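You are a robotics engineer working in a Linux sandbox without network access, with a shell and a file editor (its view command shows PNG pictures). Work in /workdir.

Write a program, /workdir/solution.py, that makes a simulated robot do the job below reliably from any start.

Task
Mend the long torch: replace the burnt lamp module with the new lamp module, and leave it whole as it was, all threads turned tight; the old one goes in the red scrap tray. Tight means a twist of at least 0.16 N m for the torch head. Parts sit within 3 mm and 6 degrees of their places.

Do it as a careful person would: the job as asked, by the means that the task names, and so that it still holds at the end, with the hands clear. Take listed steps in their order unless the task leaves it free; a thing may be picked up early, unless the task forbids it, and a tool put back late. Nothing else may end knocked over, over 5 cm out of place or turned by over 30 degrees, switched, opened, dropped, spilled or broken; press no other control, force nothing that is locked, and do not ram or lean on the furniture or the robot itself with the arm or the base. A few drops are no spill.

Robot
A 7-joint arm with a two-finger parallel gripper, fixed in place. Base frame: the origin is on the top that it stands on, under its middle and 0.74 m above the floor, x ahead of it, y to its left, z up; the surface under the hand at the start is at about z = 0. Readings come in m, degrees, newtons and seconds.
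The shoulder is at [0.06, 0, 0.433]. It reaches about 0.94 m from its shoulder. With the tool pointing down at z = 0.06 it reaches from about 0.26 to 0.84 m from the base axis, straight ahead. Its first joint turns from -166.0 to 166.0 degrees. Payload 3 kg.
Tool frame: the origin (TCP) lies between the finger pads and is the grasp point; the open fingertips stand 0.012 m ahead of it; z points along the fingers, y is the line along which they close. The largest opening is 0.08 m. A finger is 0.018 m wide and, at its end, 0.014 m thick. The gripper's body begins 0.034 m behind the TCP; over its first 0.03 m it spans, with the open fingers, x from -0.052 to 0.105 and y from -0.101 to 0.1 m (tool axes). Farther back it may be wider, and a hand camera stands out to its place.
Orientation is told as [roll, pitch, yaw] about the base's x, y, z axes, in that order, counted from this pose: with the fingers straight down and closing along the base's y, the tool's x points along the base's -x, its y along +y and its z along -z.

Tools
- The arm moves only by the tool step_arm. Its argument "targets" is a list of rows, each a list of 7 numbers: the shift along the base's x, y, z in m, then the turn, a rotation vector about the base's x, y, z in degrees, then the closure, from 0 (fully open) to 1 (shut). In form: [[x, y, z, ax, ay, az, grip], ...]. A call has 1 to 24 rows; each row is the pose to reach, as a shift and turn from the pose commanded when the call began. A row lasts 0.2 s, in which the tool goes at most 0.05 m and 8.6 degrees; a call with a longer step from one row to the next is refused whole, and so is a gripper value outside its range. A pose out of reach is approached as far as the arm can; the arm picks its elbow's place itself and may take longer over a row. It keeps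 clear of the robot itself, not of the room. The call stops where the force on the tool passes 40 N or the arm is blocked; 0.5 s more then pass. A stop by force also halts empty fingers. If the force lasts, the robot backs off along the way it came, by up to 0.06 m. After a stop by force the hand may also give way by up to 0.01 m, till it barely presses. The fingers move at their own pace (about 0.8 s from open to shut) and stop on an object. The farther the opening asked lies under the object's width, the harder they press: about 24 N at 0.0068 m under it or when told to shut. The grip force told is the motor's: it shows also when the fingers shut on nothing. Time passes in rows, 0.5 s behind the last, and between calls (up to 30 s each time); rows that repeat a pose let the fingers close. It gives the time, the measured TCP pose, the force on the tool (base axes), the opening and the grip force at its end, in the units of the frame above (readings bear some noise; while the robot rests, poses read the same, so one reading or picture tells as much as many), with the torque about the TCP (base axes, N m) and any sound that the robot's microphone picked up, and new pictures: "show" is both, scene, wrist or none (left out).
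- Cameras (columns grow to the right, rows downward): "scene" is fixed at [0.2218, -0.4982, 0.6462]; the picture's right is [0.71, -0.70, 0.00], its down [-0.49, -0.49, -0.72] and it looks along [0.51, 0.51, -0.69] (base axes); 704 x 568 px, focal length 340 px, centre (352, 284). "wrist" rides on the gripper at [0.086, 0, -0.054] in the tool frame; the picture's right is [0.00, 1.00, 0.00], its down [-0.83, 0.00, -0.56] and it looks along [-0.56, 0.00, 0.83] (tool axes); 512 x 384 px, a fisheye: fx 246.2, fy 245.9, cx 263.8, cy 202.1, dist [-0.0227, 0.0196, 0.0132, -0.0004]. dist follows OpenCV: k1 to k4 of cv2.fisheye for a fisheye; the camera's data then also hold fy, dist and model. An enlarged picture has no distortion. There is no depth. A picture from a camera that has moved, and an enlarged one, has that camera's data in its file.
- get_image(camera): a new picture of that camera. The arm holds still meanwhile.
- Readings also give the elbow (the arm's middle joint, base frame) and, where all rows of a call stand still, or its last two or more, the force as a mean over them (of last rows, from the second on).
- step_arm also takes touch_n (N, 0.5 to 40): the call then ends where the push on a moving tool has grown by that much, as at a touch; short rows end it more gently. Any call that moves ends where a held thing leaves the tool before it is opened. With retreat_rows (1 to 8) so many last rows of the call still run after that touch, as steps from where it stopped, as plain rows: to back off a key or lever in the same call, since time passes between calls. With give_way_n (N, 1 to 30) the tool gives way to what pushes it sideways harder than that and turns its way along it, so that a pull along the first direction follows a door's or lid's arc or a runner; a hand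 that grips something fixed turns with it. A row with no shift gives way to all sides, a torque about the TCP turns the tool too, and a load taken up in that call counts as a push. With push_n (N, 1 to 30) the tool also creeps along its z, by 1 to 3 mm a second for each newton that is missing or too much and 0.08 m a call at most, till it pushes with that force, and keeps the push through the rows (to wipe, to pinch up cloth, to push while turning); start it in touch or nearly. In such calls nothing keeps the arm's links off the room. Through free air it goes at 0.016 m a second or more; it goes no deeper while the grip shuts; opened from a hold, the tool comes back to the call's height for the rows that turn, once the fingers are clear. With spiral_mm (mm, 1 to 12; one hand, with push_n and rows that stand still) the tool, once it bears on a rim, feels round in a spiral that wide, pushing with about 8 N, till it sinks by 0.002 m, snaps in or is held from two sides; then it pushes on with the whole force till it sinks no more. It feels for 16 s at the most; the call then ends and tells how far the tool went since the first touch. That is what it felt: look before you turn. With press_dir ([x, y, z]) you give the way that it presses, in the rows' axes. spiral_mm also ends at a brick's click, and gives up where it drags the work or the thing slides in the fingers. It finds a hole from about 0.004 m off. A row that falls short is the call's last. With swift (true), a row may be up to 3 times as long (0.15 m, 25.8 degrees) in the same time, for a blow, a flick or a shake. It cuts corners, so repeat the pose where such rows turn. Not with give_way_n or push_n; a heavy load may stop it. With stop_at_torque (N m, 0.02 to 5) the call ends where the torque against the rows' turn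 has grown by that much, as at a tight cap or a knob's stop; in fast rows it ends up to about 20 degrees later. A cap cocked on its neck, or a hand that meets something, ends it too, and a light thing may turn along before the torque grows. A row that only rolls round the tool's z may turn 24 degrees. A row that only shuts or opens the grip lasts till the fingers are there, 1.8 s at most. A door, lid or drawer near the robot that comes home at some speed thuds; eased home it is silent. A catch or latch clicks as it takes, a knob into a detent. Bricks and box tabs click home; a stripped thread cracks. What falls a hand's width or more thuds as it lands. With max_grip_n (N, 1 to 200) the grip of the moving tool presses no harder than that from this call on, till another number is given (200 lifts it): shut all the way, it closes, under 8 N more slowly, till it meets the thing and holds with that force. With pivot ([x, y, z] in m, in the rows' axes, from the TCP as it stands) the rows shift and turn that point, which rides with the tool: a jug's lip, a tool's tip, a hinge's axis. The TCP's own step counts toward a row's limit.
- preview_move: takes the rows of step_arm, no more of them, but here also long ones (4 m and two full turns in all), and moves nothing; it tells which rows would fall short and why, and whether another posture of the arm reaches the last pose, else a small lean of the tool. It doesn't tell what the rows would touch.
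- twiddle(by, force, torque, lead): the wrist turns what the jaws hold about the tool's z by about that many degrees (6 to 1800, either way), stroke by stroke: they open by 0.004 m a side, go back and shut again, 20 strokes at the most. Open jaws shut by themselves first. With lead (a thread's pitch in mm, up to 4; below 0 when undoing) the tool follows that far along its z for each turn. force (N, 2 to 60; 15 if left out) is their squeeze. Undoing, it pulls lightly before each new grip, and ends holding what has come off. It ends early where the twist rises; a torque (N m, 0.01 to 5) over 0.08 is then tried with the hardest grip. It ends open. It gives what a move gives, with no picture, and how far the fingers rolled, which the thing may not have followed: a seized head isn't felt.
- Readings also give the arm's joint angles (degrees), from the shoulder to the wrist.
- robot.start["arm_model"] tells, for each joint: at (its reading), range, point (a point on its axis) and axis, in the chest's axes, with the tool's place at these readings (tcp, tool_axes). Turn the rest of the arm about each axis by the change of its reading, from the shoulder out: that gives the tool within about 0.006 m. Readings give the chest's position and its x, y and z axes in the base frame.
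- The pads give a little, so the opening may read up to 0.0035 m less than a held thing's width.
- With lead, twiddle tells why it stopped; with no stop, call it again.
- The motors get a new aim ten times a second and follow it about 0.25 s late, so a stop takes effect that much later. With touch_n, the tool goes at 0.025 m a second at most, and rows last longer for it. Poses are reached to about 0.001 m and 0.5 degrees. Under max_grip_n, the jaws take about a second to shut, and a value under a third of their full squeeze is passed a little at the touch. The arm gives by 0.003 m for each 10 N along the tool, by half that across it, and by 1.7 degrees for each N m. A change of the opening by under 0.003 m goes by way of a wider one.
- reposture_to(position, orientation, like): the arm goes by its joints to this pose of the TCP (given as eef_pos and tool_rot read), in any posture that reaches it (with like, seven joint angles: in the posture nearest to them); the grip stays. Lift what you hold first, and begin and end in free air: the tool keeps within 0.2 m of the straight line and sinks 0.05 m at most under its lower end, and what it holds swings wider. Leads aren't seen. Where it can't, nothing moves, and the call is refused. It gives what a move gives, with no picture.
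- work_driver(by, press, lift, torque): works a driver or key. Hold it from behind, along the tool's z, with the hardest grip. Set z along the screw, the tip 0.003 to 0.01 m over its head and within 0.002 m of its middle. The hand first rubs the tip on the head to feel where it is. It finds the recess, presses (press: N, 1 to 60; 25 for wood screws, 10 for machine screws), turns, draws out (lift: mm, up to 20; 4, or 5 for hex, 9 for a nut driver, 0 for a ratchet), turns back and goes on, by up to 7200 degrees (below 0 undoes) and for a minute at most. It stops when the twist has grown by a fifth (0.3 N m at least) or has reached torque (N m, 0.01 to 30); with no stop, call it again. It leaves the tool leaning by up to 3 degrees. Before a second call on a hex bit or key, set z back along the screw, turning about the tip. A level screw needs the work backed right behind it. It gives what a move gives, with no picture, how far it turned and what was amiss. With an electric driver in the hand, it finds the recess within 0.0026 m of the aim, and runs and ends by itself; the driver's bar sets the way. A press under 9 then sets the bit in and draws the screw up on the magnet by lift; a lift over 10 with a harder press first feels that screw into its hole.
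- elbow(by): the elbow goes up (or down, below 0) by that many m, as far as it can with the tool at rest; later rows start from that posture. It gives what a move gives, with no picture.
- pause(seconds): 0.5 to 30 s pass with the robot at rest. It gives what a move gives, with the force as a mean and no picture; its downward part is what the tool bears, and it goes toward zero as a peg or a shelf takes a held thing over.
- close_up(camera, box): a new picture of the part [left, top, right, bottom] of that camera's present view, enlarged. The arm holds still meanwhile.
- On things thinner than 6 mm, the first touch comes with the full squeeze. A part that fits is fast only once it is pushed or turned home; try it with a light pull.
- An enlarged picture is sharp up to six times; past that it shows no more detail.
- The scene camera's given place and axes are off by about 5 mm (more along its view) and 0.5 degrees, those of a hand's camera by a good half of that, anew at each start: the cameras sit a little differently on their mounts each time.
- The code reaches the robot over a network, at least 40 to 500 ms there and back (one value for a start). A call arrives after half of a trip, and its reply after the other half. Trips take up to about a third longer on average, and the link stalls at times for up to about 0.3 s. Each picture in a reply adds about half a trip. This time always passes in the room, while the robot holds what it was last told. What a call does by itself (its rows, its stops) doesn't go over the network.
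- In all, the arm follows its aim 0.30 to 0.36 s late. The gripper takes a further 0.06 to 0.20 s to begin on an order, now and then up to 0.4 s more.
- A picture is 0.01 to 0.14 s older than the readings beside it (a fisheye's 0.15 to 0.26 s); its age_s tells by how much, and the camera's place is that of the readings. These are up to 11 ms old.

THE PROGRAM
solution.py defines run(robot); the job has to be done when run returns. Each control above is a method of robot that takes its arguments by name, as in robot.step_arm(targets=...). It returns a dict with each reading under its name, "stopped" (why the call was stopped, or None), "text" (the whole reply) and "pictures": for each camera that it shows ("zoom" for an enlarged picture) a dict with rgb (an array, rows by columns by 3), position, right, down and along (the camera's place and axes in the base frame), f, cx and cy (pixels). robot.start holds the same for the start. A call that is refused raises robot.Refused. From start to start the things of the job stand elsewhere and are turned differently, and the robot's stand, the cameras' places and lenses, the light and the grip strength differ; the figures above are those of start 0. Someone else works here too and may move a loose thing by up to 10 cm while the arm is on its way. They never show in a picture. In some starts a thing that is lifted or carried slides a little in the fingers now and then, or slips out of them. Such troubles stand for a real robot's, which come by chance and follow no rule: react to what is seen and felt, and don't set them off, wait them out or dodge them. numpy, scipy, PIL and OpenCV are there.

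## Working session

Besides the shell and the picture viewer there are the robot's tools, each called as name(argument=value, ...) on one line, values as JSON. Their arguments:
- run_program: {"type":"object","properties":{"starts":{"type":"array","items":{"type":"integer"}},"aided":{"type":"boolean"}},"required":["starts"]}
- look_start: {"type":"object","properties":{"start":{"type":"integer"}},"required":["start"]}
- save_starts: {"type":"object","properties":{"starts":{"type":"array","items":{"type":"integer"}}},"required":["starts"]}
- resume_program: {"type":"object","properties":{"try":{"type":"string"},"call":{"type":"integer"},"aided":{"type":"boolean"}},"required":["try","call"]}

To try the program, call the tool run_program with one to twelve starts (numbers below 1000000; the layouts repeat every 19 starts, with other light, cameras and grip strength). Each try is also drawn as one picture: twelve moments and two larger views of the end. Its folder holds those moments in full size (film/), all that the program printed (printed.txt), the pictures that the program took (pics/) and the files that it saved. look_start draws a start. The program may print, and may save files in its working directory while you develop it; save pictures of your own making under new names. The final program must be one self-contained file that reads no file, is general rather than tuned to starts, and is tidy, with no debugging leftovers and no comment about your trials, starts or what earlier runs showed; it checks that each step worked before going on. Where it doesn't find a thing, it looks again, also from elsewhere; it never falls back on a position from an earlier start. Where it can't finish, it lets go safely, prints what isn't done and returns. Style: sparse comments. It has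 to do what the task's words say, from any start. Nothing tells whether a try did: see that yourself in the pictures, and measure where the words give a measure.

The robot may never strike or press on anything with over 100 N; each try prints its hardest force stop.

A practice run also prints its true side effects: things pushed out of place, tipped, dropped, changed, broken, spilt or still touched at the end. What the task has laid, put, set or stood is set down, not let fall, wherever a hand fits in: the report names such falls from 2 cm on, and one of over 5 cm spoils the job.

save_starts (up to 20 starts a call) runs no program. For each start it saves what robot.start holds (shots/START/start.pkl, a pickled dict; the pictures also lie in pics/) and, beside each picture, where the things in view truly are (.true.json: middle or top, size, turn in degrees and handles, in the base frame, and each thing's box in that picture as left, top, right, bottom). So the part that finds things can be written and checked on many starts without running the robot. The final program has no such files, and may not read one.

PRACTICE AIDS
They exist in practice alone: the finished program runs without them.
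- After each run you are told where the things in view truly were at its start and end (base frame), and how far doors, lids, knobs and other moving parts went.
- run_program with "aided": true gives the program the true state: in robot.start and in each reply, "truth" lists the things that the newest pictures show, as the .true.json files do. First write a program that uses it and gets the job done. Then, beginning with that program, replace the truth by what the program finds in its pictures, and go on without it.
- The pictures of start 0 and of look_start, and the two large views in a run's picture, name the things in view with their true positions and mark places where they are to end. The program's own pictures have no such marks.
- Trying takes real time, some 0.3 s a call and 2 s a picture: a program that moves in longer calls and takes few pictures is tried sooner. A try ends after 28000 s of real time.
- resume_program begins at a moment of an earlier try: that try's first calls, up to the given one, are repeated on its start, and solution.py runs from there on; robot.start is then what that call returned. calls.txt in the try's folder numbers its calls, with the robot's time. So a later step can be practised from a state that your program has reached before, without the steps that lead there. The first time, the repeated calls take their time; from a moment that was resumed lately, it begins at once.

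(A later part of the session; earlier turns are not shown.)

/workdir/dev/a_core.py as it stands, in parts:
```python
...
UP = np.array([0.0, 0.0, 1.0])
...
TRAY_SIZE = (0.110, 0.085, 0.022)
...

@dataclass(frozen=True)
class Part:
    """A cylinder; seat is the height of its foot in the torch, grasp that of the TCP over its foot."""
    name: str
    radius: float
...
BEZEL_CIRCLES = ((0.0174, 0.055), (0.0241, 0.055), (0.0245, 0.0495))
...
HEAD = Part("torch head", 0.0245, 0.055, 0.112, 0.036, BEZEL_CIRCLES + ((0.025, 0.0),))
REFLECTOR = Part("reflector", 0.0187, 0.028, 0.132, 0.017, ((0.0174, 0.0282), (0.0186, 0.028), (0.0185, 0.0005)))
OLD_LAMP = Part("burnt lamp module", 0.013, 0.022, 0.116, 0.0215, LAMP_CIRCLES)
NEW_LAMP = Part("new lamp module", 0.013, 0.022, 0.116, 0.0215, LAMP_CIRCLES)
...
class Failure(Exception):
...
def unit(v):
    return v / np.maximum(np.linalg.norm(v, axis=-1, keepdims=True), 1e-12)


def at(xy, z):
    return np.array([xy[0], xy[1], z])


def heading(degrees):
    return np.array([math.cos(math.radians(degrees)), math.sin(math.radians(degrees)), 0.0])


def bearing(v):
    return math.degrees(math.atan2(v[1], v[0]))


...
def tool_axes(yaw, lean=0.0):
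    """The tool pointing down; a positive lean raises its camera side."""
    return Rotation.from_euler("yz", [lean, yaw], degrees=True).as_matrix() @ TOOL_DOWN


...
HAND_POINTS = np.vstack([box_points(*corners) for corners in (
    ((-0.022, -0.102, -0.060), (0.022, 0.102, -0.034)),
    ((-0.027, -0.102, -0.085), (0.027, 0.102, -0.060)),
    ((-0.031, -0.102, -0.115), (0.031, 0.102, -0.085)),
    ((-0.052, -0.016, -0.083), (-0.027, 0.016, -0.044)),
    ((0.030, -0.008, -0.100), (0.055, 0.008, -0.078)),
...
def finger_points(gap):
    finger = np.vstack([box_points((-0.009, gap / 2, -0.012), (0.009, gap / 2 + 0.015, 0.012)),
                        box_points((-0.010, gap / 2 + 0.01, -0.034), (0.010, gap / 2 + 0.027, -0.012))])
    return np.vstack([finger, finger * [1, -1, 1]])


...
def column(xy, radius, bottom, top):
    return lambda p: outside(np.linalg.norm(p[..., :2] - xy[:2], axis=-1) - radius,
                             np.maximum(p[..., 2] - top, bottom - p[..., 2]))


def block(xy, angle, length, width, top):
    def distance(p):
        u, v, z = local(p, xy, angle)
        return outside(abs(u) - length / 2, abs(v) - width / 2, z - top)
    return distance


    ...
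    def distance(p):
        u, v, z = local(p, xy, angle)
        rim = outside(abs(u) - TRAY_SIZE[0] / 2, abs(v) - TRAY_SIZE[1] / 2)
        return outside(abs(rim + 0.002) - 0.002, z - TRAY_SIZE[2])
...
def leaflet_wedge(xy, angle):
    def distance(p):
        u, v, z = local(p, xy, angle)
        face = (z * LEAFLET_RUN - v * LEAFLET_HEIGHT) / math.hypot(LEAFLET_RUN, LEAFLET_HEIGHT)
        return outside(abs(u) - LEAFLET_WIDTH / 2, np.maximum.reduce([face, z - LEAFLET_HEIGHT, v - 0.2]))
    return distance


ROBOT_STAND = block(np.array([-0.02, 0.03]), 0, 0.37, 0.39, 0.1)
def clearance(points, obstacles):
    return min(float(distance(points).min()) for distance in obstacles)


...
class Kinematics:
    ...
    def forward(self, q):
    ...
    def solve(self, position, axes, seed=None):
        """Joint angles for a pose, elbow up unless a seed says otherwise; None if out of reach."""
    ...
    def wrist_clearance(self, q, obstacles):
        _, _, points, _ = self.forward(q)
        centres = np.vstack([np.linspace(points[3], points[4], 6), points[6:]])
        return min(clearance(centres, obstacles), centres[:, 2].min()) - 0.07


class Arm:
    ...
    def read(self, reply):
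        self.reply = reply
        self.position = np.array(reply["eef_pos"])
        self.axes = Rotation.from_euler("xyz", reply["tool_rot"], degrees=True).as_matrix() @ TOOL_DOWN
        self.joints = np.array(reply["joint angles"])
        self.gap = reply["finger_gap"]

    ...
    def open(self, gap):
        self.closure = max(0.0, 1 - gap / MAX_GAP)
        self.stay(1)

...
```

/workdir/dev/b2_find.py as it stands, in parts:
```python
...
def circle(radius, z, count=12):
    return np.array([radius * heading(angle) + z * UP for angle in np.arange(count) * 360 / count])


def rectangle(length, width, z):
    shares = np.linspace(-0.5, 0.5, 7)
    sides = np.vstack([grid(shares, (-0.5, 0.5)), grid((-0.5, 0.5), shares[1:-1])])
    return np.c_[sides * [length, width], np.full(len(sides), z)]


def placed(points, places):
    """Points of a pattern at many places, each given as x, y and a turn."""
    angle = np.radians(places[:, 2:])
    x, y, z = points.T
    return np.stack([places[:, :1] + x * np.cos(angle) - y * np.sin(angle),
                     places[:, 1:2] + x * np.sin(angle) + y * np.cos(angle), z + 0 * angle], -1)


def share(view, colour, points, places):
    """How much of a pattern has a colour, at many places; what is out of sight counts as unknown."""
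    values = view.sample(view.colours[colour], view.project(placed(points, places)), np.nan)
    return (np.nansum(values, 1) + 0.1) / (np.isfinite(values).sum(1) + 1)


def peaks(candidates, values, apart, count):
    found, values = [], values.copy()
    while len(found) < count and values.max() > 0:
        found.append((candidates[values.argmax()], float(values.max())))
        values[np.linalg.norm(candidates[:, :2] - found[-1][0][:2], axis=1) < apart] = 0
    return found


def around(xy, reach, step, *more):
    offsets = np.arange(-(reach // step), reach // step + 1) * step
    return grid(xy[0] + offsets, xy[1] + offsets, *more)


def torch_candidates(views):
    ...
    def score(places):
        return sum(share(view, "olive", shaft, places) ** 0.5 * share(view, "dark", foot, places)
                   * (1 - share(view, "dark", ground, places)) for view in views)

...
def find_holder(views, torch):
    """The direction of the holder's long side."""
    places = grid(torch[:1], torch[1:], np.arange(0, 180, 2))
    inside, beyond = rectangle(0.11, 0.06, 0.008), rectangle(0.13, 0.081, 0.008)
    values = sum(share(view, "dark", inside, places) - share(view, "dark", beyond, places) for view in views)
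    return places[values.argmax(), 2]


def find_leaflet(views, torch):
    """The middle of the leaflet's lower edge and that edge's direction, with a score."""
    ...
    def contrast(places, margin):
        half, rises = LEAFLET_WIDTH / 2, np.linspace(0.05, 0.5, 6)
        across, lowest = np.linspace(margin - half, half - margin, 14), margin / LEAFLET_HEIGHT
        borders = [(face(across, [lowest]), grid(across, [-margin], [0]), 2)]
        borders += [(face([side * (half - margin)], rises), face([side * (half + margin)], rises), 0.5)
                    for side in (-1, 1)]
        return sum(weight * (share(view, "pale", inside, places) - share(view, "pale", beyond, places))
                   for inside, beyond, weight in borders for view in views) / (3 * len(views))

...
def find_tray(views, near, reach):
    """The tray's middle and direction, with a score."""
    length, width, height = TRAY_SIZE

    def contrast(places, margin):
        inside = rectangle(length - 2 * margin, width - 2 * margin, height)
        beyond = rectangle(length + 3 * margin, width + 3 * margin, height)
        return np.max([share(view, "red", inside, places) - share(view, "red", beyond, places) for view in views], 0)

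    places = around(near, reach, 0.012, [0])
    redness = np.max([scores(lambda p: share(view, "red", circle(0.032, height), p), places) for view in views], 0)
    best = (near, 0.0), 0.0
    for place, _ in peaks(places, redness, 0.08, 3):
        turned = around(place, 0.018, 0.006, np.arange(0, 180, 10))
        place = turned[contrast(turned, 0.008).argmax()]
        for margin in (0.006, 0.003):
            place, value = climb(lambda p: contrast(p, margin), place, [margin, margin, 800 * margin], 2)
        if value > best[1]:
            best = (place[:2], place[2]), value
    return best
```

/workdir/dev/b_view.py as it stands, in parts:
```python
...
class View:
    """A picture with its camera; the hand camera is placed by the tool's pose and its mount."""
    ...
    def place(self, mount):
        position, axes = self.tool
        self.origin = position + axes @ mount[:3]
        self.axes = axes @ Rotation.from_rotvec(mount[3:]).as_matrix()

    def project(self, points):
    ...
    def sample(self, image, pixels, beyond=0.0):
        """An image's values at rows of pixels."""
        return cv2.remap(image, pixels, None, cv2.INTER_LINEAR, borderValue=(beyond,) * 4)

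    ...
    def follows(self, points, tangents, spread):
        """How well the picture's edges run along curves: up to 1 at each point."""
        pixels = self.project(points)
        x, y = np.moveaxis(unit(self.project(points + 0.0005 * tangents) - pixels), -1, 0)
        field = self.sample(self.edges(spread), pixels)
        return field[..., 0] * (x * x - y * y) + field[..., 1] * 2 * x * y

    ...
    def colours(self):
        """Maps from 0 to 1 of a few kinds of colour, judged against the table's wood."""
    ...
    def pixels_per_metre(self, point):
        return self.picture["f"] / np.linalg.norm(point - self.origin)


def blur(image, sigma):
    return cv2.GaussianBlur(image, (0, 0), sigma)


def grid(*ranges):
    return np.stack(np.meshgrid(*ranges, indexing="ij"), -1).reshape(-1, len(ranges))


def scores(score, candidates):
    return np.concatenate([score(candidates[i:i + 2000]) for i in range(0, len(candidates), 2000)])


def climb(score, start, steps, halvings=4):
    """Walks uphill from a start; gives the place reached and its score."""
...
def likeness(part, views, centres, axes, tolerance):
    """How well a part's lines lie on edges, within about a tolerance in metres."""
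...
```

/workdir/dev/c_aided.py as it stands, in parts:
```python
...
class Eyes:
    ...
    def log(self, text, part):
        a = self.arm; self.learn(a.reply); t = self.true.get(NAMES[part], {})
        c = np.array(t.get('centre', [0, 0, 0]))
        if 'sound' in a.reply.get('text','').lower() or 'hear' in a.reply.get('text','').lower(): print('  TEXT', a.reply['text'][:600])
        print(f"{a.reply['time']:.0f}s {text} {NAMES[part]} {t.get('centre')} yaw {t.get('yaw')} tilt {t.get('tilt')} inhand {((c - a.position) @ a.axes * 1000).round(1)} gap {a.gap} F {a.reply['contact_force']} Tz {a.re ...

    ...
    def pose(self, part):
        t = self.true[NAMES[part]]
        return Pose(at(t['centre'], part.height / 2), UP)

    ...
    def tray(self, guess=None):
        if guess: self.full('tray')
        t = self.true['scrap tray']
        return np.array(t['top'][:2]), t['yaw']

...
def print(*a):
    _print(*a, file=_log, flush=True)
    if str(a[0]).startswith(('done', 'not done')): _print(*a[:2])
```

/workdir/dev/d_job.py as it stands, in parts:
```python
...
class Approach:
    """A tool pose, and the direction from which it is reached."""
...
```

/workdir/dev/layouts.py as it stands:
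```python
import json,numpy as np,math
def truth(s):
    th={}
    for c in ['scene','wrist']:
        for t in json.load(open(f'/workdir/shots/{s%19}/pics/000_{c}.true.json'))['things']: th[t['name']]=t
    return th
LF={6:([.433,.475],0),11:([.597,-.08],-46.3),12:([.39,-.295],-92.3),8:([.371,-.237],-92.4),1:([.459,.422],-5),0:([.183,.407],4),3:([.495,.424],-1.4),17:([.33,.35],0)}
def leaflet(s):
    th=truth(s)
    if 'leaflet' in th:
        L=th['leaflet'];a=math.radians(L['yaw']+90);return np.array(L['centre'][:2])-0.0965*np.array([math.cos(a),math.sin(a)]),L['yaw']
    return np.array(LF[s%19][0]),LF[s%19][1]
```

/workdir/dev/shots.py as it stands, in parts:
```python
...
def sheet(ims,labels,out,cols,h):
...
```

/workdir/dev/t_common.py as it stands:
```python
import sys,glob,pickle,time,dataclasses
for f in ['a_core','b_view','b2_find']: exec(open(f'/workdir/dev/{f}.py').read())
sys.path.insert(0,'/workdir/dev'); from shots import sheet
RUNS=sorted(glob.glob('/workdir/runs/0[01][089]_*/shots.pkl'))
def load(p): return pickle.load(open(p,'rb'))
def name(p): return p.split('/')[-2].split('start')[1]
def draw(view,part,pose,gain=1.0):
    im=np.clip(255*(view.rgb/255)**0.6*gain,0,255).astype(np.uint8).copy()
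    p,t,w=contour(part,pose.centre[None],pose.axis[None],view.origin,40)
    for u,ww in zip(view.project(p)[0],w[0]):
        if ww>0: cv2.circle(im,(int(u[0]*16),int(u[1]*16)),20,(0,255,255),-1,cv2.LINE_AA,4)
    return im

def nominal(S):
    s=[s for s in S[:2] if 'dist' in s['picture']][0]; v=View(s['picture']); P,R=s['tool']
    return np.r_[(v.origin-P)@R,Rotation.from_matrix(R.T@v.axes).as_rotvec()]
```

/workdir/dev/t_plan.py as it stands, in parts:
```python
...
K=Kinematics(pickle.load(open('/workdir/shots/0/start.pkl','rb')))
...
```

```bash
cd /workdir; python3 - <<'EOF'
s=open('/workdir/dev/b2_find.py').read()
s=s.replace('''        inside = rectangle(length - 2 * margin, width - 2 * margin, height)
        beyond = rectangle(length + 3 * margin, width + 3 * margin, height)
        return np.max([share(view, "red", inside, places) - share(view, "red", beyond, places) for view in views], 0)
''','''        inside, beyond = (np.vstack([rectangle(length + grown, width + grown, z) for z in (0.002, height)])
                          for grown in (-2 * margin, 2 * margin))
        return np.max([share(view, "red", inside, places) - share(view, "red", beyond, places) for view in views], 0)
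''')
s+='''

class TableMap:
    """Where the table shows something other than bare wood."""
    STEP = 0.003

    def __init__(self, views, middle, reach, obstacles):
        self.places = around(middle, reach, self.STEP, [0.008])
        side = round(len(self.places) ** 0.5)
        self.corner, points = self.places[0, :2], self.places.reshape(side, side, 3)
        self.layers = np.array([self.oddness(view, points, obstacles) for view in views])

    @staticmethod
    def oddness(view, points, obstacles):
        pixels = view.project(points)
        smooth = blur(view.rgb, 0.4 * TableMap.STEP * view.pixels_per_metre(points.mean((0, 1))))
        image = (60 * np.log(view.sample(smooth, pixels) / 6 + 1)).astype(np.uint8)
        red, green, blue = np.moveaxis(image.astype(np.float32) - cv2.medianBlur(image, 31), -1, 0) / 60
        odd = np.sqrt(green ** 2 + 9 * (red - green) ** 2 + 9 * (green - blue) ** 2)
        coarse = points[::3, ::3]
        sight = (view.origin - coarse) / (view.origin[2] - coarse[..., 2:])
        rays = coarse + np.arange(0, min(0.26, view.origin[2]), 0.02)[:, None, None, None] * sight
        room = np.min([distance(rays).min(0) for distance in obstacles], 0).astype(np.float32)
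        room = cv2.resize(room, None, fx=3, fy=3)[1:len(odd) + 1, 1:len(odd) + 1]
        seen = np.isfinite(view.sample(view.colours["red"], pixels, np.nan))
        seen[:len(room), :len(room)] &= room > 0.008
        return np.where(seen, odd, np.nan)

    def things(self, radius, count):
        """The places that look most like a thing of this size."""
        seen = np.isfinite(self.layers)
        spread = 0.6 * radius / self.STEP
        odd = np.array([blur(np.nan_to_num(np.minimum(layer, 0.8)), spread) for layer in self.layers])
        standing_out = odd - 0.7 * np.array([blur(layer, 3 * spread) for layer in odd])
        values = (standing_out * seen).sum(0) / (seen.sum(0) + 0.5)
        return [(place[:2], value) for place, value in peaks(self.places, values.ravel(), 2.5 * radius, count)]
'''
open('/workdir/dev/b2_find.py','w').write(s)
EOF
cat > dev/t_blob.py <<'EOF'
exec(open('/workdir/dev/t_common.py').read())
M=pickle.load(open('/workdir/dev/mounts.pkl','rb'))
ims=[];lab=[]
for p in RUNS:
    S=load(p); m=M[name(p)]; V=[View(s['picture'],s['tool'],m[:6]) for s in S if s['tag']=='survey']; T=[s for s in S if s['tag']=='bezel'][-1]['true']; t=m[6:8]
    h=find_holder(V,t); leaf,q=find_leaflet(V,t); tray,tq=find_tray(V,t,0.45); t0=time.time()
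    obs=[ROBOT_STAND,column(t,.015,0,.11),column(t,.0245,.102,.167),block(t,h,.058,.058,.042),block(t,h,.118,.069,.01),leaflet_wedge(*leaf),block(*tray,*TRAY_SIZE)]
    tm=TableMap(V,t,0.4,obs); C=tm.things(0.013,40); true=np.array(T['lamp module']['centre'][:2])
    e=[np.linalg.norm(c-true) for c,v in C]; r=int(np.argmin(e))
    Z=[]
    for c,v in C:
        g=around(c,0.012,0.002,[0.011]); ok=[w for w in V if np.isfinite(w.sample(w.colours['red'],w.project(at(c,.01)[None,None]),np.nan)[0,0])]
        Z.append(max([likeness(NEW_LAMP,[w],g,np.tile(UP,(len(g),1)),0.001).max() for w in ok]+[0]))
    print(name(p).rjust(2),'tray',((tray[0]-T['scrap tray']['top'][:2])*1e3).round(1),'%.2f'%tq,'rank',r,'err %.0f v %.2f top %.2f'%(e[r]*1e3,C[r][1],C[0][1]),'edge %.2f others %.2f'%(Z[r],max(Z[:r]+Z[r+1:])),'%.1fs'%(time.time()-t0))
    if len(ims)<8:
        a=np.nanmean(tm.layers,0); im=np.dstack([np.clip(np.nan_to_num(a)*400,0,255)]*3); im[np.isnan(a)]=(0,0,90); im=im.astype(np.uint8).copy(); u=(true-tm.corner)/tm.STEP; cv2.circle(im,(int(u[1]),int(u[0])),10,(255,0,0)); ims.append(im); lab.append(name(p))
sheet(ims,lab,'/workdir/v/m.png',4,400)
EOF
python3 dev/t_blob.py 2>&1 | grep -v -i warn
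```

```text
  a=np.nanmean(tm.layers,0); im=np.dstack([np.clip(np.nan_to_num(a)*400,0,255)]*3); im[np.isnan(a)]=(0,0,90); im=im.astype(np.uint8).copy(); u=(true-tm.corner)/tm.STEP; cv2.circle(im,(int(u[1]),int(u[0])),10,(255,0,0)); ims.append(im); lab.append(name(p))
11 tray [ 2.3 -1.4] 0.85 rank 0 err 1 v 0.41 top 0.41 edge 0.69 others 0.28 3.7s
13 tray [ 2.8 -0.5] 0.81 rank 0 err 3 v 0.36 top 0.36 edge 0.67 others 0.30 2.8s
 2 tray [-7.   0.4] 0.51 rank 0 err 1 v 0.41 top 0.41 edge 0.67 others 0.27 2.7s
23 tray [ 0.3 -0.2] 0.76 rank 0 err 7 v 0.38 top 0.38 edge 0.60 others 0.26 3.5s
34 tray [0.6 1.3] 0.91 rank 1 err 1 v 0.39 top 0.41 edge 0.67 others 0.35 3.6s
38 tray [0.5 1.1] 0.91 rank 0 err 2 v 0.37 top 0.37 edge 0.66 others 0.30 3.4s
39 tray [0.5 1.2] 0.88 rank 0 err 6 v 0.41 top 0.41 edge 0.64 others 0.33 3.5s
41 tray [ 1.9 -1.4] 0.85 rank 0 err 6 v 0.40 top 0.40 edge 0.62 others 0.25 2.9s
42 tray [ 0.4 -1.1] 0.77 rank 0 err 4 v 0.38 top 0.38 edge 0.60 others 0.31 3.0s
43 tray [0.4 0.5] 0.70 rank 0 err 2 v 0.36 top 0.36 edge 0.71 others 0.32 2.7s
44 tray [-2.9 -2.6] 0.63 rank 0 err 0 v 0.34 top 0.34 edge 0.73 others 0.26 3.1s
45 tray [-1.4 -0.9] 0.69 rank 0 err 3 v 0.37 top 0.37 edge 0.64 others 0.31 3.2s
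46 tray [ 1.6 -1.1] 0.87 rank 0 err 2 v 0.36 top 0.36 edge 0.69 others 0.34 3.2s
48 tray [-0.9  2.7] 0.72 rank 0 err 2 v 0.39 top 0.39 edge 0.74 others 0.25 3.4s
50 tray [15.9 -3. ] 0.82 rank 0 err 4 v 0.36 top 0.36 edge 0.76 others 0.33 3.4s
51 tray [ 2.  -1.1] 0.83 rank 0 err 2 v 0.36 top 0.36 edge 0.66 others 0.33 3.0s
52 tray [1.2 0.5] 0.75 rank 0 err 1 v 0.37 top 0.37 edge 0.66 others 0.26 3.6s
```

View /workdir/v/m.png

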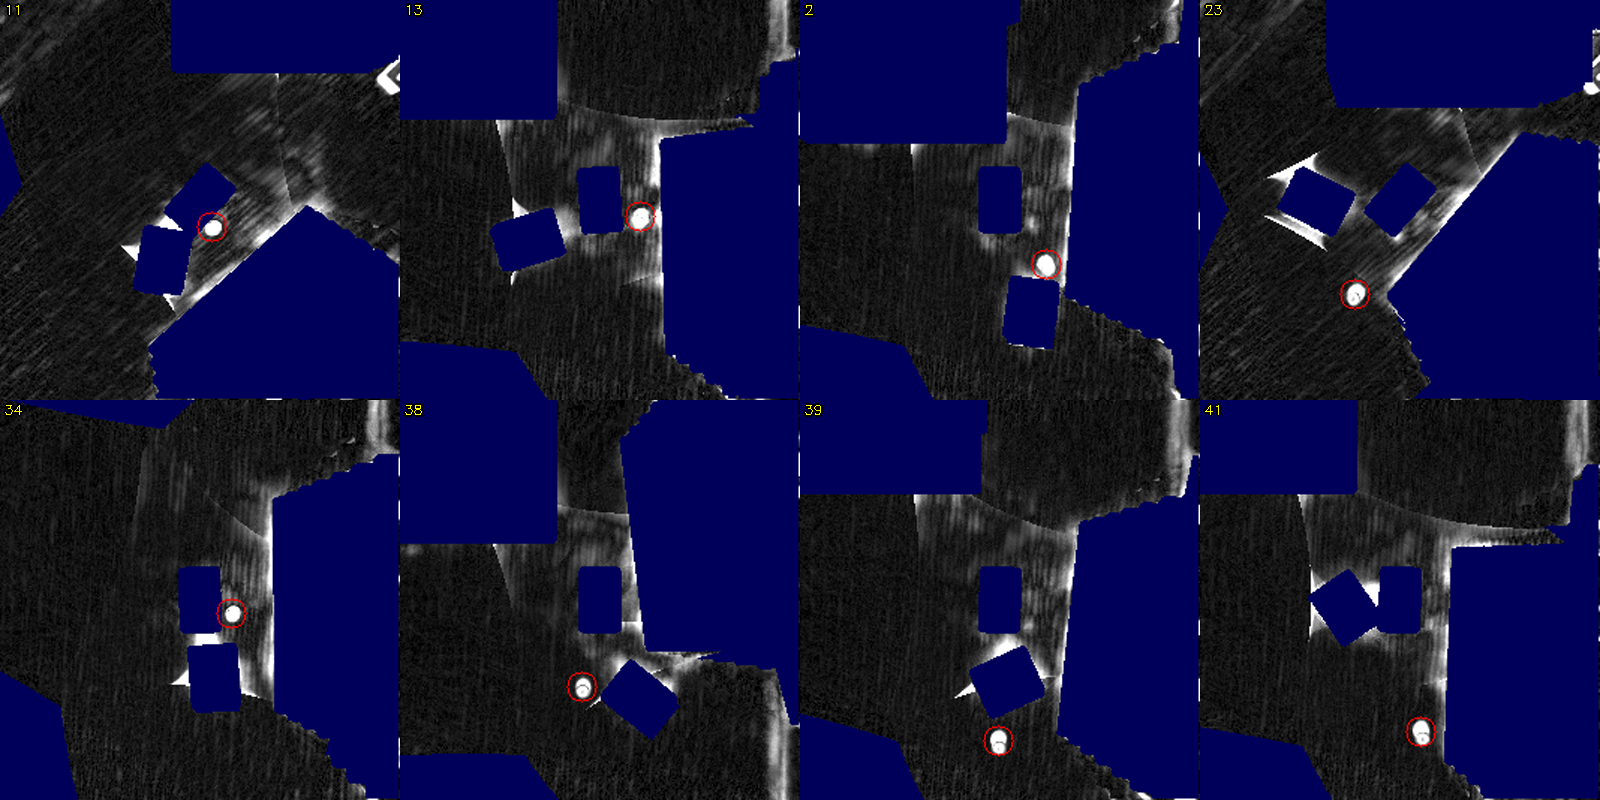

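```bash
cd /workdir; cat dev/t_plan.py | head -30; cat > dev/t_p51.py <<'EOF'
exec(open('/workdir/dev/t_common.py').read())
exec(open('/workdir/dev/d_job.py').read())
st=pickle.load(open('/workdir/shots/13/start.pkl','rb')); K=Kinematics(st)
t=np.array([.334,.32]); m=np.array([.369,.403]); leaf=(np.array([.426,.543])-0.0965*heading(92)[:2],2)
obs={'torch':lambda p:np.min([f(p) for f in [column(t,.015,0,.102),column(t,.024,.102,.113),column(t,.019,.113,.124),block(t,0,.058,.058,.042),block(t,0,.118,.069,.01)]],0),'leaf':leaflet_wedge(*leaf)}
steps = np.array([0, 0.015, 0.03, 0.045, 0.06, 0.08, 0.1, 0.14, 0.2])[:, None, None]
R=[]
for lean in (0,10,-10,20,-18,30,-25):
  for rel in range(-105,200,5):
    for sl in (0,1):
      w=Approach(at(m,.0215),bearing(m-[.06,0])+rel,lean); path=w.point+steps*(-w.axes[:,2] if sl else UP)
      h={k:clearance(path+HAND_POINTS@w.axes.T,[f]) for k,f in obs.items()}; f=clearance(path+finger_points(.042)@w.axes.T,obs.values())
      if min(h.values())>0:
        q=K.solve(w.point,w.axes); R.append((min(h.values()),lean,rel,sl,f,None if q is None else K.wrist_clearance(q,list(obs.values()))))
for r in sorted(R,key=lambda r:-r[0])[:10]: print([round(x,3) if x is not None else x for x in r])
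q=K.solve(at(m,.0215),tool_axes(100)); tcp,ax,pts,_=K.forward(q); print(((pts-tcp)@ax).round(3))
EOF
python3 dev/t_p51.py | sed 's/np.float64//g'
```

```text
import sys,pickle,json,time
exec(open('/workdir/dev/a_core.py').read());exec(open('/workdir/dev/layouts.py').read())
K=Kinematics(pickle.load(open('/workdir/shots/0/start.pkl','rb')))
for s in (2,6,10,11,12,13,15):
    th=truth(s);T=np.array(th['torch head']['centre']);ang=th['torch head']['yaw'];M=np.array(th['lamp module']['centre'])
    obs=[column(T,.015,0,.1),column(T,.024,.102,.113),column(T,.019,.113,.124),block(T,ang,.058,.058,.042),block(T,ang,.118,.069,.01),ROBOT_STAND,tray_walls(np.array(th['scrap tray']['top']),th['scrap tray']['yaw']),leaflet_wedge(*leaflet(s))]
    out=[]
    for lean in (-25,-18,-10,0,10,20,30,40):
        best=(-1,)
        for yr in range(-110,201,5):
            R=tool_axes(bearing(M-K.shoulder)+yr,lean);p=at(M,.023)
            for tilt in (0,1):
                back=-R[:,2] if tilt else UP
                path=p+np.array([0,.015,.03,.045,.06,.08,.1,.14])[:,None,None]*back
                hp=path+HAND_POINTS@R.T;fp=path+finger_points(.042)@R.T
                cs=[float(o(hp).min()) for o in obs]+[hp[...,2].min(),clearance(fp,obs)+.004]
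                c=min(cs)
                if c>best[0] and K.solve(p,R) is not None: best=(c,yr,tilt,int(np.argmin(cs)))
        out.append(f'{lean}:{best[0]*1000:.0f}{best[1:]}')
    print(s,' '.join(out))
[0.014, 0, 55, 0, 0.025, -0.003]
[0.014, 0, 55, 1, 0.025, -0.003]
[0.012, 0, 50, 0, 0.027, -0.003]
[0.012, 0, 50, 1, 0.027, -0.003]
[0.01, 10, 50, 0, 0.029, 0.009]
[0.01, 10, 50, 1, 0.029, 0.009]
[0.01, 10, 55, 0, 0.026, 0.009]
[0.01, 10, 55, 1, 0.026, 0.009]
[0.009, 0, 60, 0, 0.022, -0.003]
[0.009, 0, 60, 1, 0.022, -0.003]
[[ 0.343  0.374 -0.411]
 [ 0.343  0.374 -0.411]
 [ 0.191  0.209 -0.634]
 [ 0.152  0.166 -0.575]
 [ 0.06   0.065 -0.207]
 [ 0.06   0.065 -0.207]
 [-0.    -0.    -0.1  ]]
```

```bash
cd /workdir; python3 - <<'EOF'
s=open('/workdir/dev/a_core.py').read()
s=s.replace('''        _, _, points, _ = self.forward(q)
        centres = np.vstack([np.linspace(points[3], points[4], 6), points[6:]])
        return min(clearance(centres, obstacles), centres[:, 2].min()) - 0.07
''','''        tcp, tool, points, _ = self.forward(q)
        centres = np.vstack([np.linspace(points[3], points[4], 6), tcp - 0.21 * tool[:, 2]])
        return min(clearance(centres, obstacles), centres[:, 2].min()) - 0.07
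''')
s=s.replace('''OLD_LAMP = Part(''','''OLD_LAMP = Part(''').replace('''

@dataclass
class Pose''','''BEZEL = Part("bezel", 0.0245, 0.006, 0.161, 0.0, tuple((r, h - 0.049) for r, h in BEZEL_CIRCLES))


@dataclass
class Pose''')
open('/workdir/dev/a_core.py','w').write(s)

s=open('/workdir/dev/b2_find.py').read()
s=s.replace('''def share(view, colour, points, places):
    """How much of a pattern has a colour, at many places; what is out of sight counts as unknown."""
    values = view.sample(view.colours[colour], view.project(placed(points, places)), np.nan)
''','''def share(views, colour, points, places):
    """How much of a pattern has a colour, at many places, as far as it is in sight."""
    points = placed(points, places)
    values = np.hstack([view.sample(view.colours[colour], view.project(points), np.nan) for view in views])
''')
s=s.replace('''sum(share(view, "olive", shaft, places) ** 0.5 * share(view, "dark", foot, places)
                   * (1 - share(view, "dark", ground, places)) for view in views)''','''sum(share([view], "olive", shaft, places) ** 0.5 * share([view], "dark", foot, places)
                   * (1 - share([view], "dark", ground, places)) for view in views)''')
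s=s.replace('''sum(share(view, "dark", inside, places) - share(view, "dark", beyond, places) for view in views)''','''share(views, "dark", inside, places) - share(views, "dark", beyond, places)''')
s=s.replace('''(share(view, "pale", inside, places) - share(view, "pale", beyond, places))
                   for inside, beyond, weight in borders for view in views) / (3 * len(views))''','''(share(views, "pale", inside, places) - share(views, "pale", beyond, places))
                   for inside, beyond, weight in borders) / 3''')
s=s.replace('''np.max([share(view, "red", inside, places) - share(view, "red", beyond, places) for view in views], 0)''','''share(views, "red", inside, places) - share(views, "red", beyond, places)''')
s=s.replace('''np.max([scores(lambda p: share(view, "red", circle(0.032, height), p), places) for view in views], 0)''','''scores(lambda p: share(views, "red", circle(0.032, height), p), places)''')
s=s.replace('''np.arange(0, 180, 10))
        place = turned[contrast(turned, 0.008).argmax()]''','''np.arange(0, 180, 10))
        place = turned[contrast(turned, 0.007).argmax()]''')
a=s.index('class TableMap')
s=s[:a]+'''def fit(part, views, states, moves, tolerance):
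    """The best of some states (middle and axis), refined by the allowed moves; with its score."""
    def score(states):
        return likeness(part, views, states[:, :3], unit(states[:, 3:]), tolerance)

    state = states[scores(score, states).argmax()]
    while True:
        tolerance /= 2.5
        amounts, value = climb(lambda a: score(state + a @ moves), np.zeros(len(moves)), [2 * tolerance] * len(moves), 2)
        state = state + amounts @ moves
        if tolerance < 0.0002:
            return Pose(state[:3], unit(state[3:])), value


def shifts(*directions):
    return np.c_[directions, np.zeros((len(directions), 3))]


def fit_upright(part, views, centre, reach):
    states = around(centre, reach, 0.002, centre[2:], [0], [0], [1])
    return fit(part, views, states, np.eye(6)[:2], 0.001)


def fit_bezel(view, centre, reach):
    sight = unit(centre - view.origin)
    aside = unit(np.cross(sight, UP))
    states = around(centre, reach, 0.002, centre[2] + np.array([-0.004, 0, 0.004]), [0], [0], [1])
    return fit(BEZEL, [view], states, shifts(aside, np.cross(aside, sight), 3 * sight), 0.001)


def fit_held(part, view, pose):
    """A held part can only slide between the pads and swing about the line that joins them."""
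    x, y, z = view.tool[1].T
    sight = unit(pose.centre - view.origin - (pose.centre - view.origin) @ y * y)
    swing = np.cross(y, pose.axis)
    moves = np.vstack([shifts(np.cross(y, sight), 2 * sight), np.r_[np.zeros(3), 50 * swing]])
    tries = grid(np.arange(-0.009, 0.0091, 0.0015), np.arange(-0.006, 0.0181, 0.0015), np.arange(-0.6, 0.61, 0.1))
    states = np.r_[pose.centre, pose.axis] + tries @ np.vstack([shifts(x, z), np.r_[np.zeros(3), swing]])
    return fit(part, [view], states, moves, 0.0008)


def calibrate(views, bezels, mount):
    """The hand camera's true mount and the torch's place, from the bezel as seen from all sides."""
    seen = [(bezel.centre - view.origin) @ view.axes for view, bezel in zip(views, bezels)]

    def errors(x):
        found = [(x[:6] - mount) / ([0.003] * 3 + [0.005] * 3)]
        for view, there in zip(views, seen):
            view.place(x[:6])
            error = (at(x[6:], BEZEL.seat + BEZEL.height / 2) - view.origin) @ view.axes - there
            found.append((error - 0.7 * (error @ unit(there)) * unit(there)) / 0.0002)
        return np.concatenate(found)

    result = least_squares(errors, np.r_[mount, bezels[0].centre[:2]], x_scale=0.001, loss="soft_l1", f_scale=2)
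    return result.x[:6], result.x[6:], float(abs(result.fun).max())


'''+s[a:]
a=s.index('        pixels = view.project(points)\n        smooth'); b=s.index('    def things')
s=s[:a]+'''        coarse = points[::3, ::3]
        sight = (view.origin - coarse) / (view.origin[2] - coarse[..., 2:])
        rays = coarse + np.arange(0, min(0.26, view.origin[2]), 0.02)[:, None, None, None] * sight
        room = np.min([distance(rays).min(0) for distance in obstacles], 0).astype(np.float32)
        room = np.pad(cv2.resize(room, None, fx=3, fy=3), (0, 1), "edge")[1:len(points) + 1, 1:len(points) + 1]
        pixels = view.project(points)
        seen = np.isfinite(view.sample(view.colours["red"], pixels, np.nan)) & (room > 0.008)
        smooth = blur(view.rgb, 0.4 * TableMap.STEP * view.pixels_per_metre(points.mean((0, 1))))
        image = 60 * np.log(view.sample(smooth, pixels) / 6 + 1)
        weights = seen[..., None] * np.ones(3, np.float32)
        filled = np.where(weights, image, blur(image * weights, 12) / (blur(weights, 12) + 1e-6))
        red, green, blue = np.moveaxis(image - cv2.medianBlur(filled.astype(np.uint8), 31) - 0.5, -1, 0) / 60
        return np.where(seen, np.sqrt(green ** 2 + 9 * (red - green) ** 2 + 9 * (green - blue) ** 2), np.nan)

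'''+s[b:]
open('/workdir/dev/b2_find.py','w').write(s)
EOF
cat > dev/t_fit.py <<'EOF'
exec(open('/workdir/dev/t_common.py').read())
P={'torch head':HEAD,'reflector':REFLECTOR,'lamp module':NEW_LAMP,'burnt lamp module':OLD_LAMP}
acc={}; rng=np.random.default_rng(0); bad=[]
for p in RUNS[int(sys.argv[1])::2]:
    S=load(p); B=[s for s in S if s['tag']=='bezel']; true=np.array(B[0]['true']['torch head']['centre']); m0=nominal(S)
    V=[View(s['picture'],s['tool'],m0) for s in B]; F=[fit_bezel(v,at(true,0.164),0.01) for v in V]
    m,t,worst=calibrate(V,[f[0] for f in F],m0); acc.setdefault(('cal',''),[]).append([*(t-true[:2])*1e3,0,worst,min(f[1] for f in F)])
    for s in S:
        if s['tag'] not in ('locate','put','torch','seated','held','inhand'): continue
        part=P[s['part']]; v=View(s['picture'],s['tool'],m); T=s['true'][s['part']]; c=np.array(T['centre'])-UP*(0.00125 if part.radius<.015 else 0)
        if s['tag'] in ('held','inhand'):
            if T.get('tilt',0)>1: continue
            P0,R=s['tool']; g=P0+R@(((c-P0)@R)*[1,0,1]+[rng.uniform(-.004,.004),0,rng.uniform(-.008,0)])
            f,q=fit_held(part,v,Pose(g,UP)); e=(f.centre-c)@R*1e3; r=[e[0],e[2],np.degrees(np.arcsin(f.axis@np.cross(R[:,1],UP))),0,q]; key='hand'
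        else:
            z=part.seat if s['tag'] in ('torch','seated') else (0.004 if part is OLD_LAMP else 0)
            f,q=fit_upright(part,[v],at(c[:2]+rng.uniform(-.008,.008,2),z+part.height/2),0.014); e=(f.centre-c)@s['tool'][1]*1e3; r=[e[0],e[1],0,0,q]; key='table' if z<.1 else 'torch'
        acc.setdefault((key,s['part']),[]).append(r)
        if max(abs(r[0]),abs(r[1]))>1.5 or abs(r[2])>3: print('  ',name(p),s['tag'],s['part'],np.round(r,2)); bad.append(draw(v,part,f))
for k,L in sorted(acc.items()):
    L=np.array(L); print(k,len(L),'mean',L[:,:4].mean(0).round(2),'sd',L[:,:4].std(0).round(2),'q min %.2f med %.2f'%(L[:,4].min(),np.median(L[:,4])))
if bad: sheet(bad,['']*len(bad),f'/workdir/v/bad{sys.argv[1]}.png',5,300)
EOF
export OMP_NUM_THREADS=1; time (python3 dev/t_fit.py 0 > /tmp/o & python3 dev/t_fit.py 1; wait; cat /tmp/o)
```

```text
   23 held torch head [-1.91  1.29 -0.92  0.    0.66]
   38 held torch head [-1.64  0.63 -0.73  0.    0.65]
   38 inhand torch head [-0.99  1.78 -0.73  0.    0.68]
   43 held torch head [-1.5   0.79 -0.64  0.    0.65]
   45 held torch head [-1.86  0.93 -0.92  0.    0.59]
('cal', '') 8 mean [ 0.17 -0.11  0.    1.62] sd [0.14 0.14 0.   0.43] q min 0.70 med 0.72
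('hand', 'burnt lamp module') 14 mean [-0.41  0.36 -0.82  0.  ] sd [0.3  0.5  0.27 0.  ] q min 0.48 med 0.57
('hand', 'lamp module') 8 mean [-0.41  0.42 -0.29  0.  ] sd [0.44 0.4  0.23 0.  ] q min 0.50 med 0.56
('hand', 'reflector') 23 mean [-0.15  0.36  0.14  0.  ] sd [0.37 0.38 0.36 0.  ] q min 0.52 med 0.57
('hand', 'torch head') 24 mean [-1.16  0.77 -0.82  0.  ] sd [0.33 0.44 0.16 0.  ] q min 0.57 med 0.65
('table', 'burnt lamp module') 7 mean [ 0.18 -0.01  0.    0.  ] sd [0.35 0.36 0.   0.  ] q min 0.64 med 0.65
('table', 'lamp module') 5 mean [-0.16 -0.12  0.    0.  ] sd [0.25 0.24 0.   0.  ] q min 0.61 med 0.73
('table', 'reflector') 11 mean [ 0.07 -0.11  0.    0.  ] sd [0.28 0.38 0.   0.  ] q min 0.57 med 0.64
('table', 'torch head') 12 mean [0.09 0.07 0.   0.  ] sd [0.25 0.24 0.   0.  ] q min 0.66 med 0.67
('torch', 'burnt lamp module') 7 mean [ 0.31 -0.12  0.    0.  ] sd [0.29 0.17 0.   0.  ] q min 0.55 med 0.56
('torch', 'lamp module') 4 mean [ 0.   -0.04  0.    0.  ] sd [0.45 0.36 0.   0.  ] q min 0.59 med 0.61
('torch', 'reflector') 12 mean [ 0.16 -0.1   0.    0.  ] sd [0.46 0.45 0.   0.  ] q min 0.59 med 0.64
('torch', 'torch head') 4 mean [0.15 0.07 0.   0.  ] sd [0.16 0.04 0.   0.  ] q min 0.69 med 0.71
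   2 inhand lamp module [-9.93 -2.32  8.64  0.    0.46]
   34 held lamp module [-1.    1.6   0.64  0.    0.61]
   42 held torch head [-1.75 -0.15 -0.73  0.    0.62]
   42 locate reflector [ 7.36 -8.14  0.    0.    0.  ]
   44 held lamp module [-5.72 -0.41 -1.24  0.    0.47]
   46 inhand torch head [-1.12  1.51 -1.1   0.    0.7 ]
   50 inhand torch head [-1.72  1.25 -0.73  0.    0.68]
   52 held torch head [-1.59  0.96 -0.92  0.    0.65]
('cal', '') 9 mean [ 0.08 -0.06  0.    1.74] sd [0.13 0.18 0.   0.39] q min 0.71 med 0.73
('hand', 'burnt lamp module') 15 mean [-0.13  0.21 -0.79  0.  ] sd [0.34 0.32 0.14 0.  ] q min 0.46 med 0.53
('hand', 'lamp module') 16 mean [-1.26  0.13  0.34  0.  ] sd [2.65 0.94 2.2  0.  ] q min 0.46 med 0.58
('hand', 'reflector') 32 mean [-0.05  0.19 -0.09  0.  ] sd [0.37 0.34 0.67 0.  ] q min 0.53 med 0.58
('hand', 'torch head') 34 mean [-1.14  0.67 -0.89  0.  ] sd [0.31 0.42 0.16 0.  ] q min 0.56 med 0.65
('table', 'burnt lamp module') 8 mean [0.12 0.05 0.   0.  ] sd [0.2  0.29 0.   0.  ] q min 0.60 med 0.63
('table', 'lamp module') 8 mean [ 0.18 -0.2   0.    0.  ] sd [0.34 0.36 0.   0.  ] q min 0.59 med 0.73
('table', 'reflector') 17 mean [ 0.45 -0.52  0.    0.  ] sd [1.77 1.94 0.   0.  ] q min 0.00 med 0.61
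('table', 'torch head') 17 mean [ 0.36 -0.02  0.    0.  ] sd [0.32 0.36 0.   0.  ] q min 0.64 med 0.67
('torch', 'burnt lamp module') 8 mean [ 0.11 -0.15  0.    0.  ] sd [0.35 0.31 0.   0.  ] q min 0.52 med 0.54
('torch', 'lamp module') 8 mean [-0.09  0.    0.    0.  ] sd [0.38 0.31 0.   0.  ] q min 0.59 med 0.62
('torch', 'reflector') 17 mean [0.26 0.03 0.   0.  ] sd [0.23 0.29 0.   0.  ] q min 0.59 med 0.65
('torch', 'torch head') 8 mean [ 0.08 -0.18  0.    0.  ] sd [0.24 0.2  0.   0.  ] q min 0.68 med 0.70
real	1m14.228s
user	2m2.723s
sys	0m2.842s
```

View /workdir/v/bad0.png

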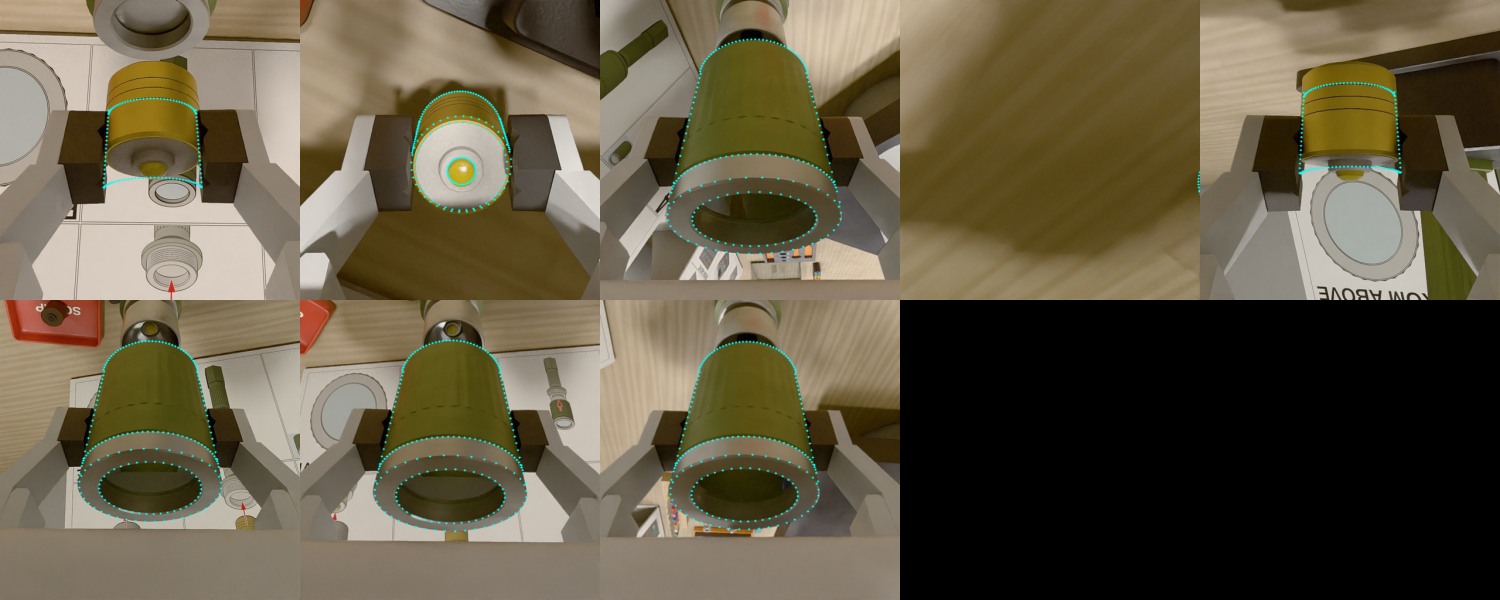

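```bash
cd /workdir; grep -A1 -B1 "way reflector" runs/010_start42/log.txt | cut -c1-120; cat > dev/t_prof.py <<'EOF'
exec(open('/workdir/dev/t_common.py').read())
M=pickle.load(open('/workdir/dev/mounts.pkl','rb'))
P={'torch head':HEAD,'reflector':REFLECTOR,'lamp module':NEW_LAMP}
C={'torch head':[(.0174,.055,1),(.0241,.055,1),(.0245,.0495,0),(.0245,0,0),(.0245,.038,0)],'reflector':[(.0174,.0282,1),(.0186,.028,1),(.0185,.0005,0)],
   'lamp module':[(.0116,.0225,1),(.0128,.0214,1),(.0128,.0214,0),(.0035,.0246,1),(.013,.0015,0),(.013,.0065,0),(.013,.0095,0),(.013,.0125,0),(.0055,.024,1)]}
acc={}; d=np.arange(-.0016,.00161,.0001); G=grid(d,d)
for p in RUNS:
    S=load(p); m=M[name(p)]
    for s in S:
        if s['part'] not in P or s['tag'] not in ('locate','held','inhand','seated','torch','put'): continue
        part=P[s['part']]; T=s['true'][s['part']]; v=View(s['picture'],s['tool'],m[:6]); c=np.array(T['centre'])-UP*(0.00125 if part.radius<.015 else 0)
        hand=s['tag'] in ('held','inhand')
        if T.get('tilt',0)>0: continue
        if not hand:
            f,q=fit_upright(part,[v],at(c,(part.seat if c[2]>.1 else 0)+part.height/2),0.002); c=f.centre
            if q<.4: continue
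        else: P0,R=s['tool']; c=P0+R@(((c-P0)@R)*[1,0,1])
        foot=c-UP*part.height/2; tw=unit((v.origin-foot)*[1,1,0]); sd=np.cross(UP,tw); sp=2 if hand else 1
        for r,h,full in C[s['part']]:
            ang=np.linspace(0,2*np.pi,36,endpoint=False) if full else np.linspace(-1.2,1.2,20); rad=np.cos(ang)[:,None]*tw+np.sin(ang)[:,None]*sd
            acc.setdefault((s['part'],r,h,full),{}).setdefault(hand,[]).append(v.follows(foot+(r+G[:,0,None,None])*rad+(h+G[:,1,None,None])*UP,np.cross(UP,rad),sp).mean(1))
        for lo,hi in ((.05,.4),(.6,.9)):
            D=np.linalg.norm((v.origin-foot)[:2]); a=np.arccos(part.radius/D); hs=np.linspace(lo,hi,8)*part.height
            pts=np.concatenate([foot+(part.radius+d[:,None,None])*(np.cos(a)*tw+k*np.sin(a)*sd)+hs[:,None]*UP for k in (-1,1)],1)
            acc.setdefault((s['part'],'sil',lo),{}).setdefault(hand,[]).append(v.follows(pts,UP,1).mean(1))
for k,A in acc.items():
    a=[np.mean(A[h],0) for h in (False,True)]
    if k[1]=='sil': print(k,[(round((P[k[0]].radius+d[x.argmax()])*1e3,1),round(float(x.max()),2)) for x in a]); continue
    print(k[0],k[3],[(*((np.array(k[1:3])+G[x.argmax()])*1e3).round(1).tolist(),round(float(x.max()),2)) for x in a+[(a[0]+a[1])/2]])
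EOF
time python3 dev/t_prof.py | sed 's/np.float64//g'
```

```text
274s seated lamp module [0.356, -0.045, 0.128] yaw -169.0 tilt 0 inhand [ 1.3  0.  59.6] gap 0.0439 F [-0.6, 0.1, 0.5] T
  way reflector 30 0 [0. 0. 1.]
285s locate reflector [0.517, -0.198, 0.014] yaw -62.0 tilt 0 inhand [-27.9  73.3  62.5] gap 0.0619 F [0.6, -1.2, -0.7] 
  way reflector 30 0 [0. 0. 1.]
290s locate reflector [0.517, -0.198, 0.014] yaw -62.0 tilt 0 inhand [ 0.2 -0.4 63. ] gap 0.0619 F [0.2, 0.4, 0.2] Tz 0.
torch head 1 [(17.4, 54.9, 0.88), (17.4, 54.7, 0.72), (17.4, 54.8, 0.79)]
torch head 1 [(24.2, 55.0, 0.73), (24.1, 54.7, 0.58), (24.2, 54.9, 0.64)]
torch head 0 [(24.3, 49.2, 0.77), (24.0, 48.3, 0.75), (24.1, 48.6, 0.74)]
torch head 0 [(24.3, 0.7, 0.63), (24.2, 0.5, 0.65), (24.3, 0.7, 0.64)]
torch head 0 [(24.8, 38.4, 0.31), (24.7, 38.0, 0.32), (24.7, 38.1, 0.32)]
('torch head', 'sil', 0.05) [((24.6), 0.68), ((24.6), 0.75)]
('torch head', 'sil', 0.6) [((24.5), 0.58), ((24.3), 0.66)]
reflector 1 [(17.3, 28.3, 0.8), (17.6, 28.1, 0.67), (17.4, 28.3, 0.72)]
reflector 1 [(17.3, 28.3, 0.8), (17.6, 28.1, 0.67), (17.4, 28.3, 0.72)]
reflector 0 [(18.7, 0.7, 0.67), (18.7, 0.5, 0.6), (18.7, 0.6, 0.63)]
('reflector', 'sil', 0.05) [((18.8), 0.6), ((18.4), 0.5)]
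('reflector', 'sil', 0.6) [((18.8), 0.64), ((18.5), 0.63)]
lamp module 1 [(11.4, 22.4, 0.75), (11.8, 22.1, 0.67), (11.5, 22.3, 0.69)]
lamp module 1 [(11.4, 22.4, 0.75), (11.8, 22.1, 0.67), (11.5, 22.3, 0.69)]
lamp module 0 [(11.4, 22.3, 0.79), (11.9, 22.3, 0.71), (11.4, 22.2, 0.72)]
lamp module 1 [(3.6, 24.9, 0.79), (3.5, 24.4, 0.61), (3.5, 24.7, 0.69)]
lamp module 0 [(12.9, 1.5, 0.5), (12.8, 1.2, 0.71), (12.8, 1.3, 0.6)]
lamp module 0 [(13.2, 7.3, 0.51), (12.9, 6.4, 0.61), (13.1, 6.6, 0.55)]
lamp module 0 [(13.0, 10.0, 0.55), (12.5, 9.0, 0.58), (12.6, 9.2, 0.55)]
lamp module 0 [(12.9, 12.9, 0.58), (12.7, 12.2, 0.52), (12.7, 12.4, 0.54)]
lamp module 1 [(3.9, 24.9, 0.57), (3.9, 24.5, 0.55), (3.9, 24.7, 0.55)]
('lamp module', 'sil', 0.05) [((12.9), 0.6), ((12.9), 0.54)]
('lamp module', 'sil', 0.6) [((12.9), 0.68), ((11.9), 0.59)]
real	0m54.219s
user	0m49.420s
sys	0m2.003s
```

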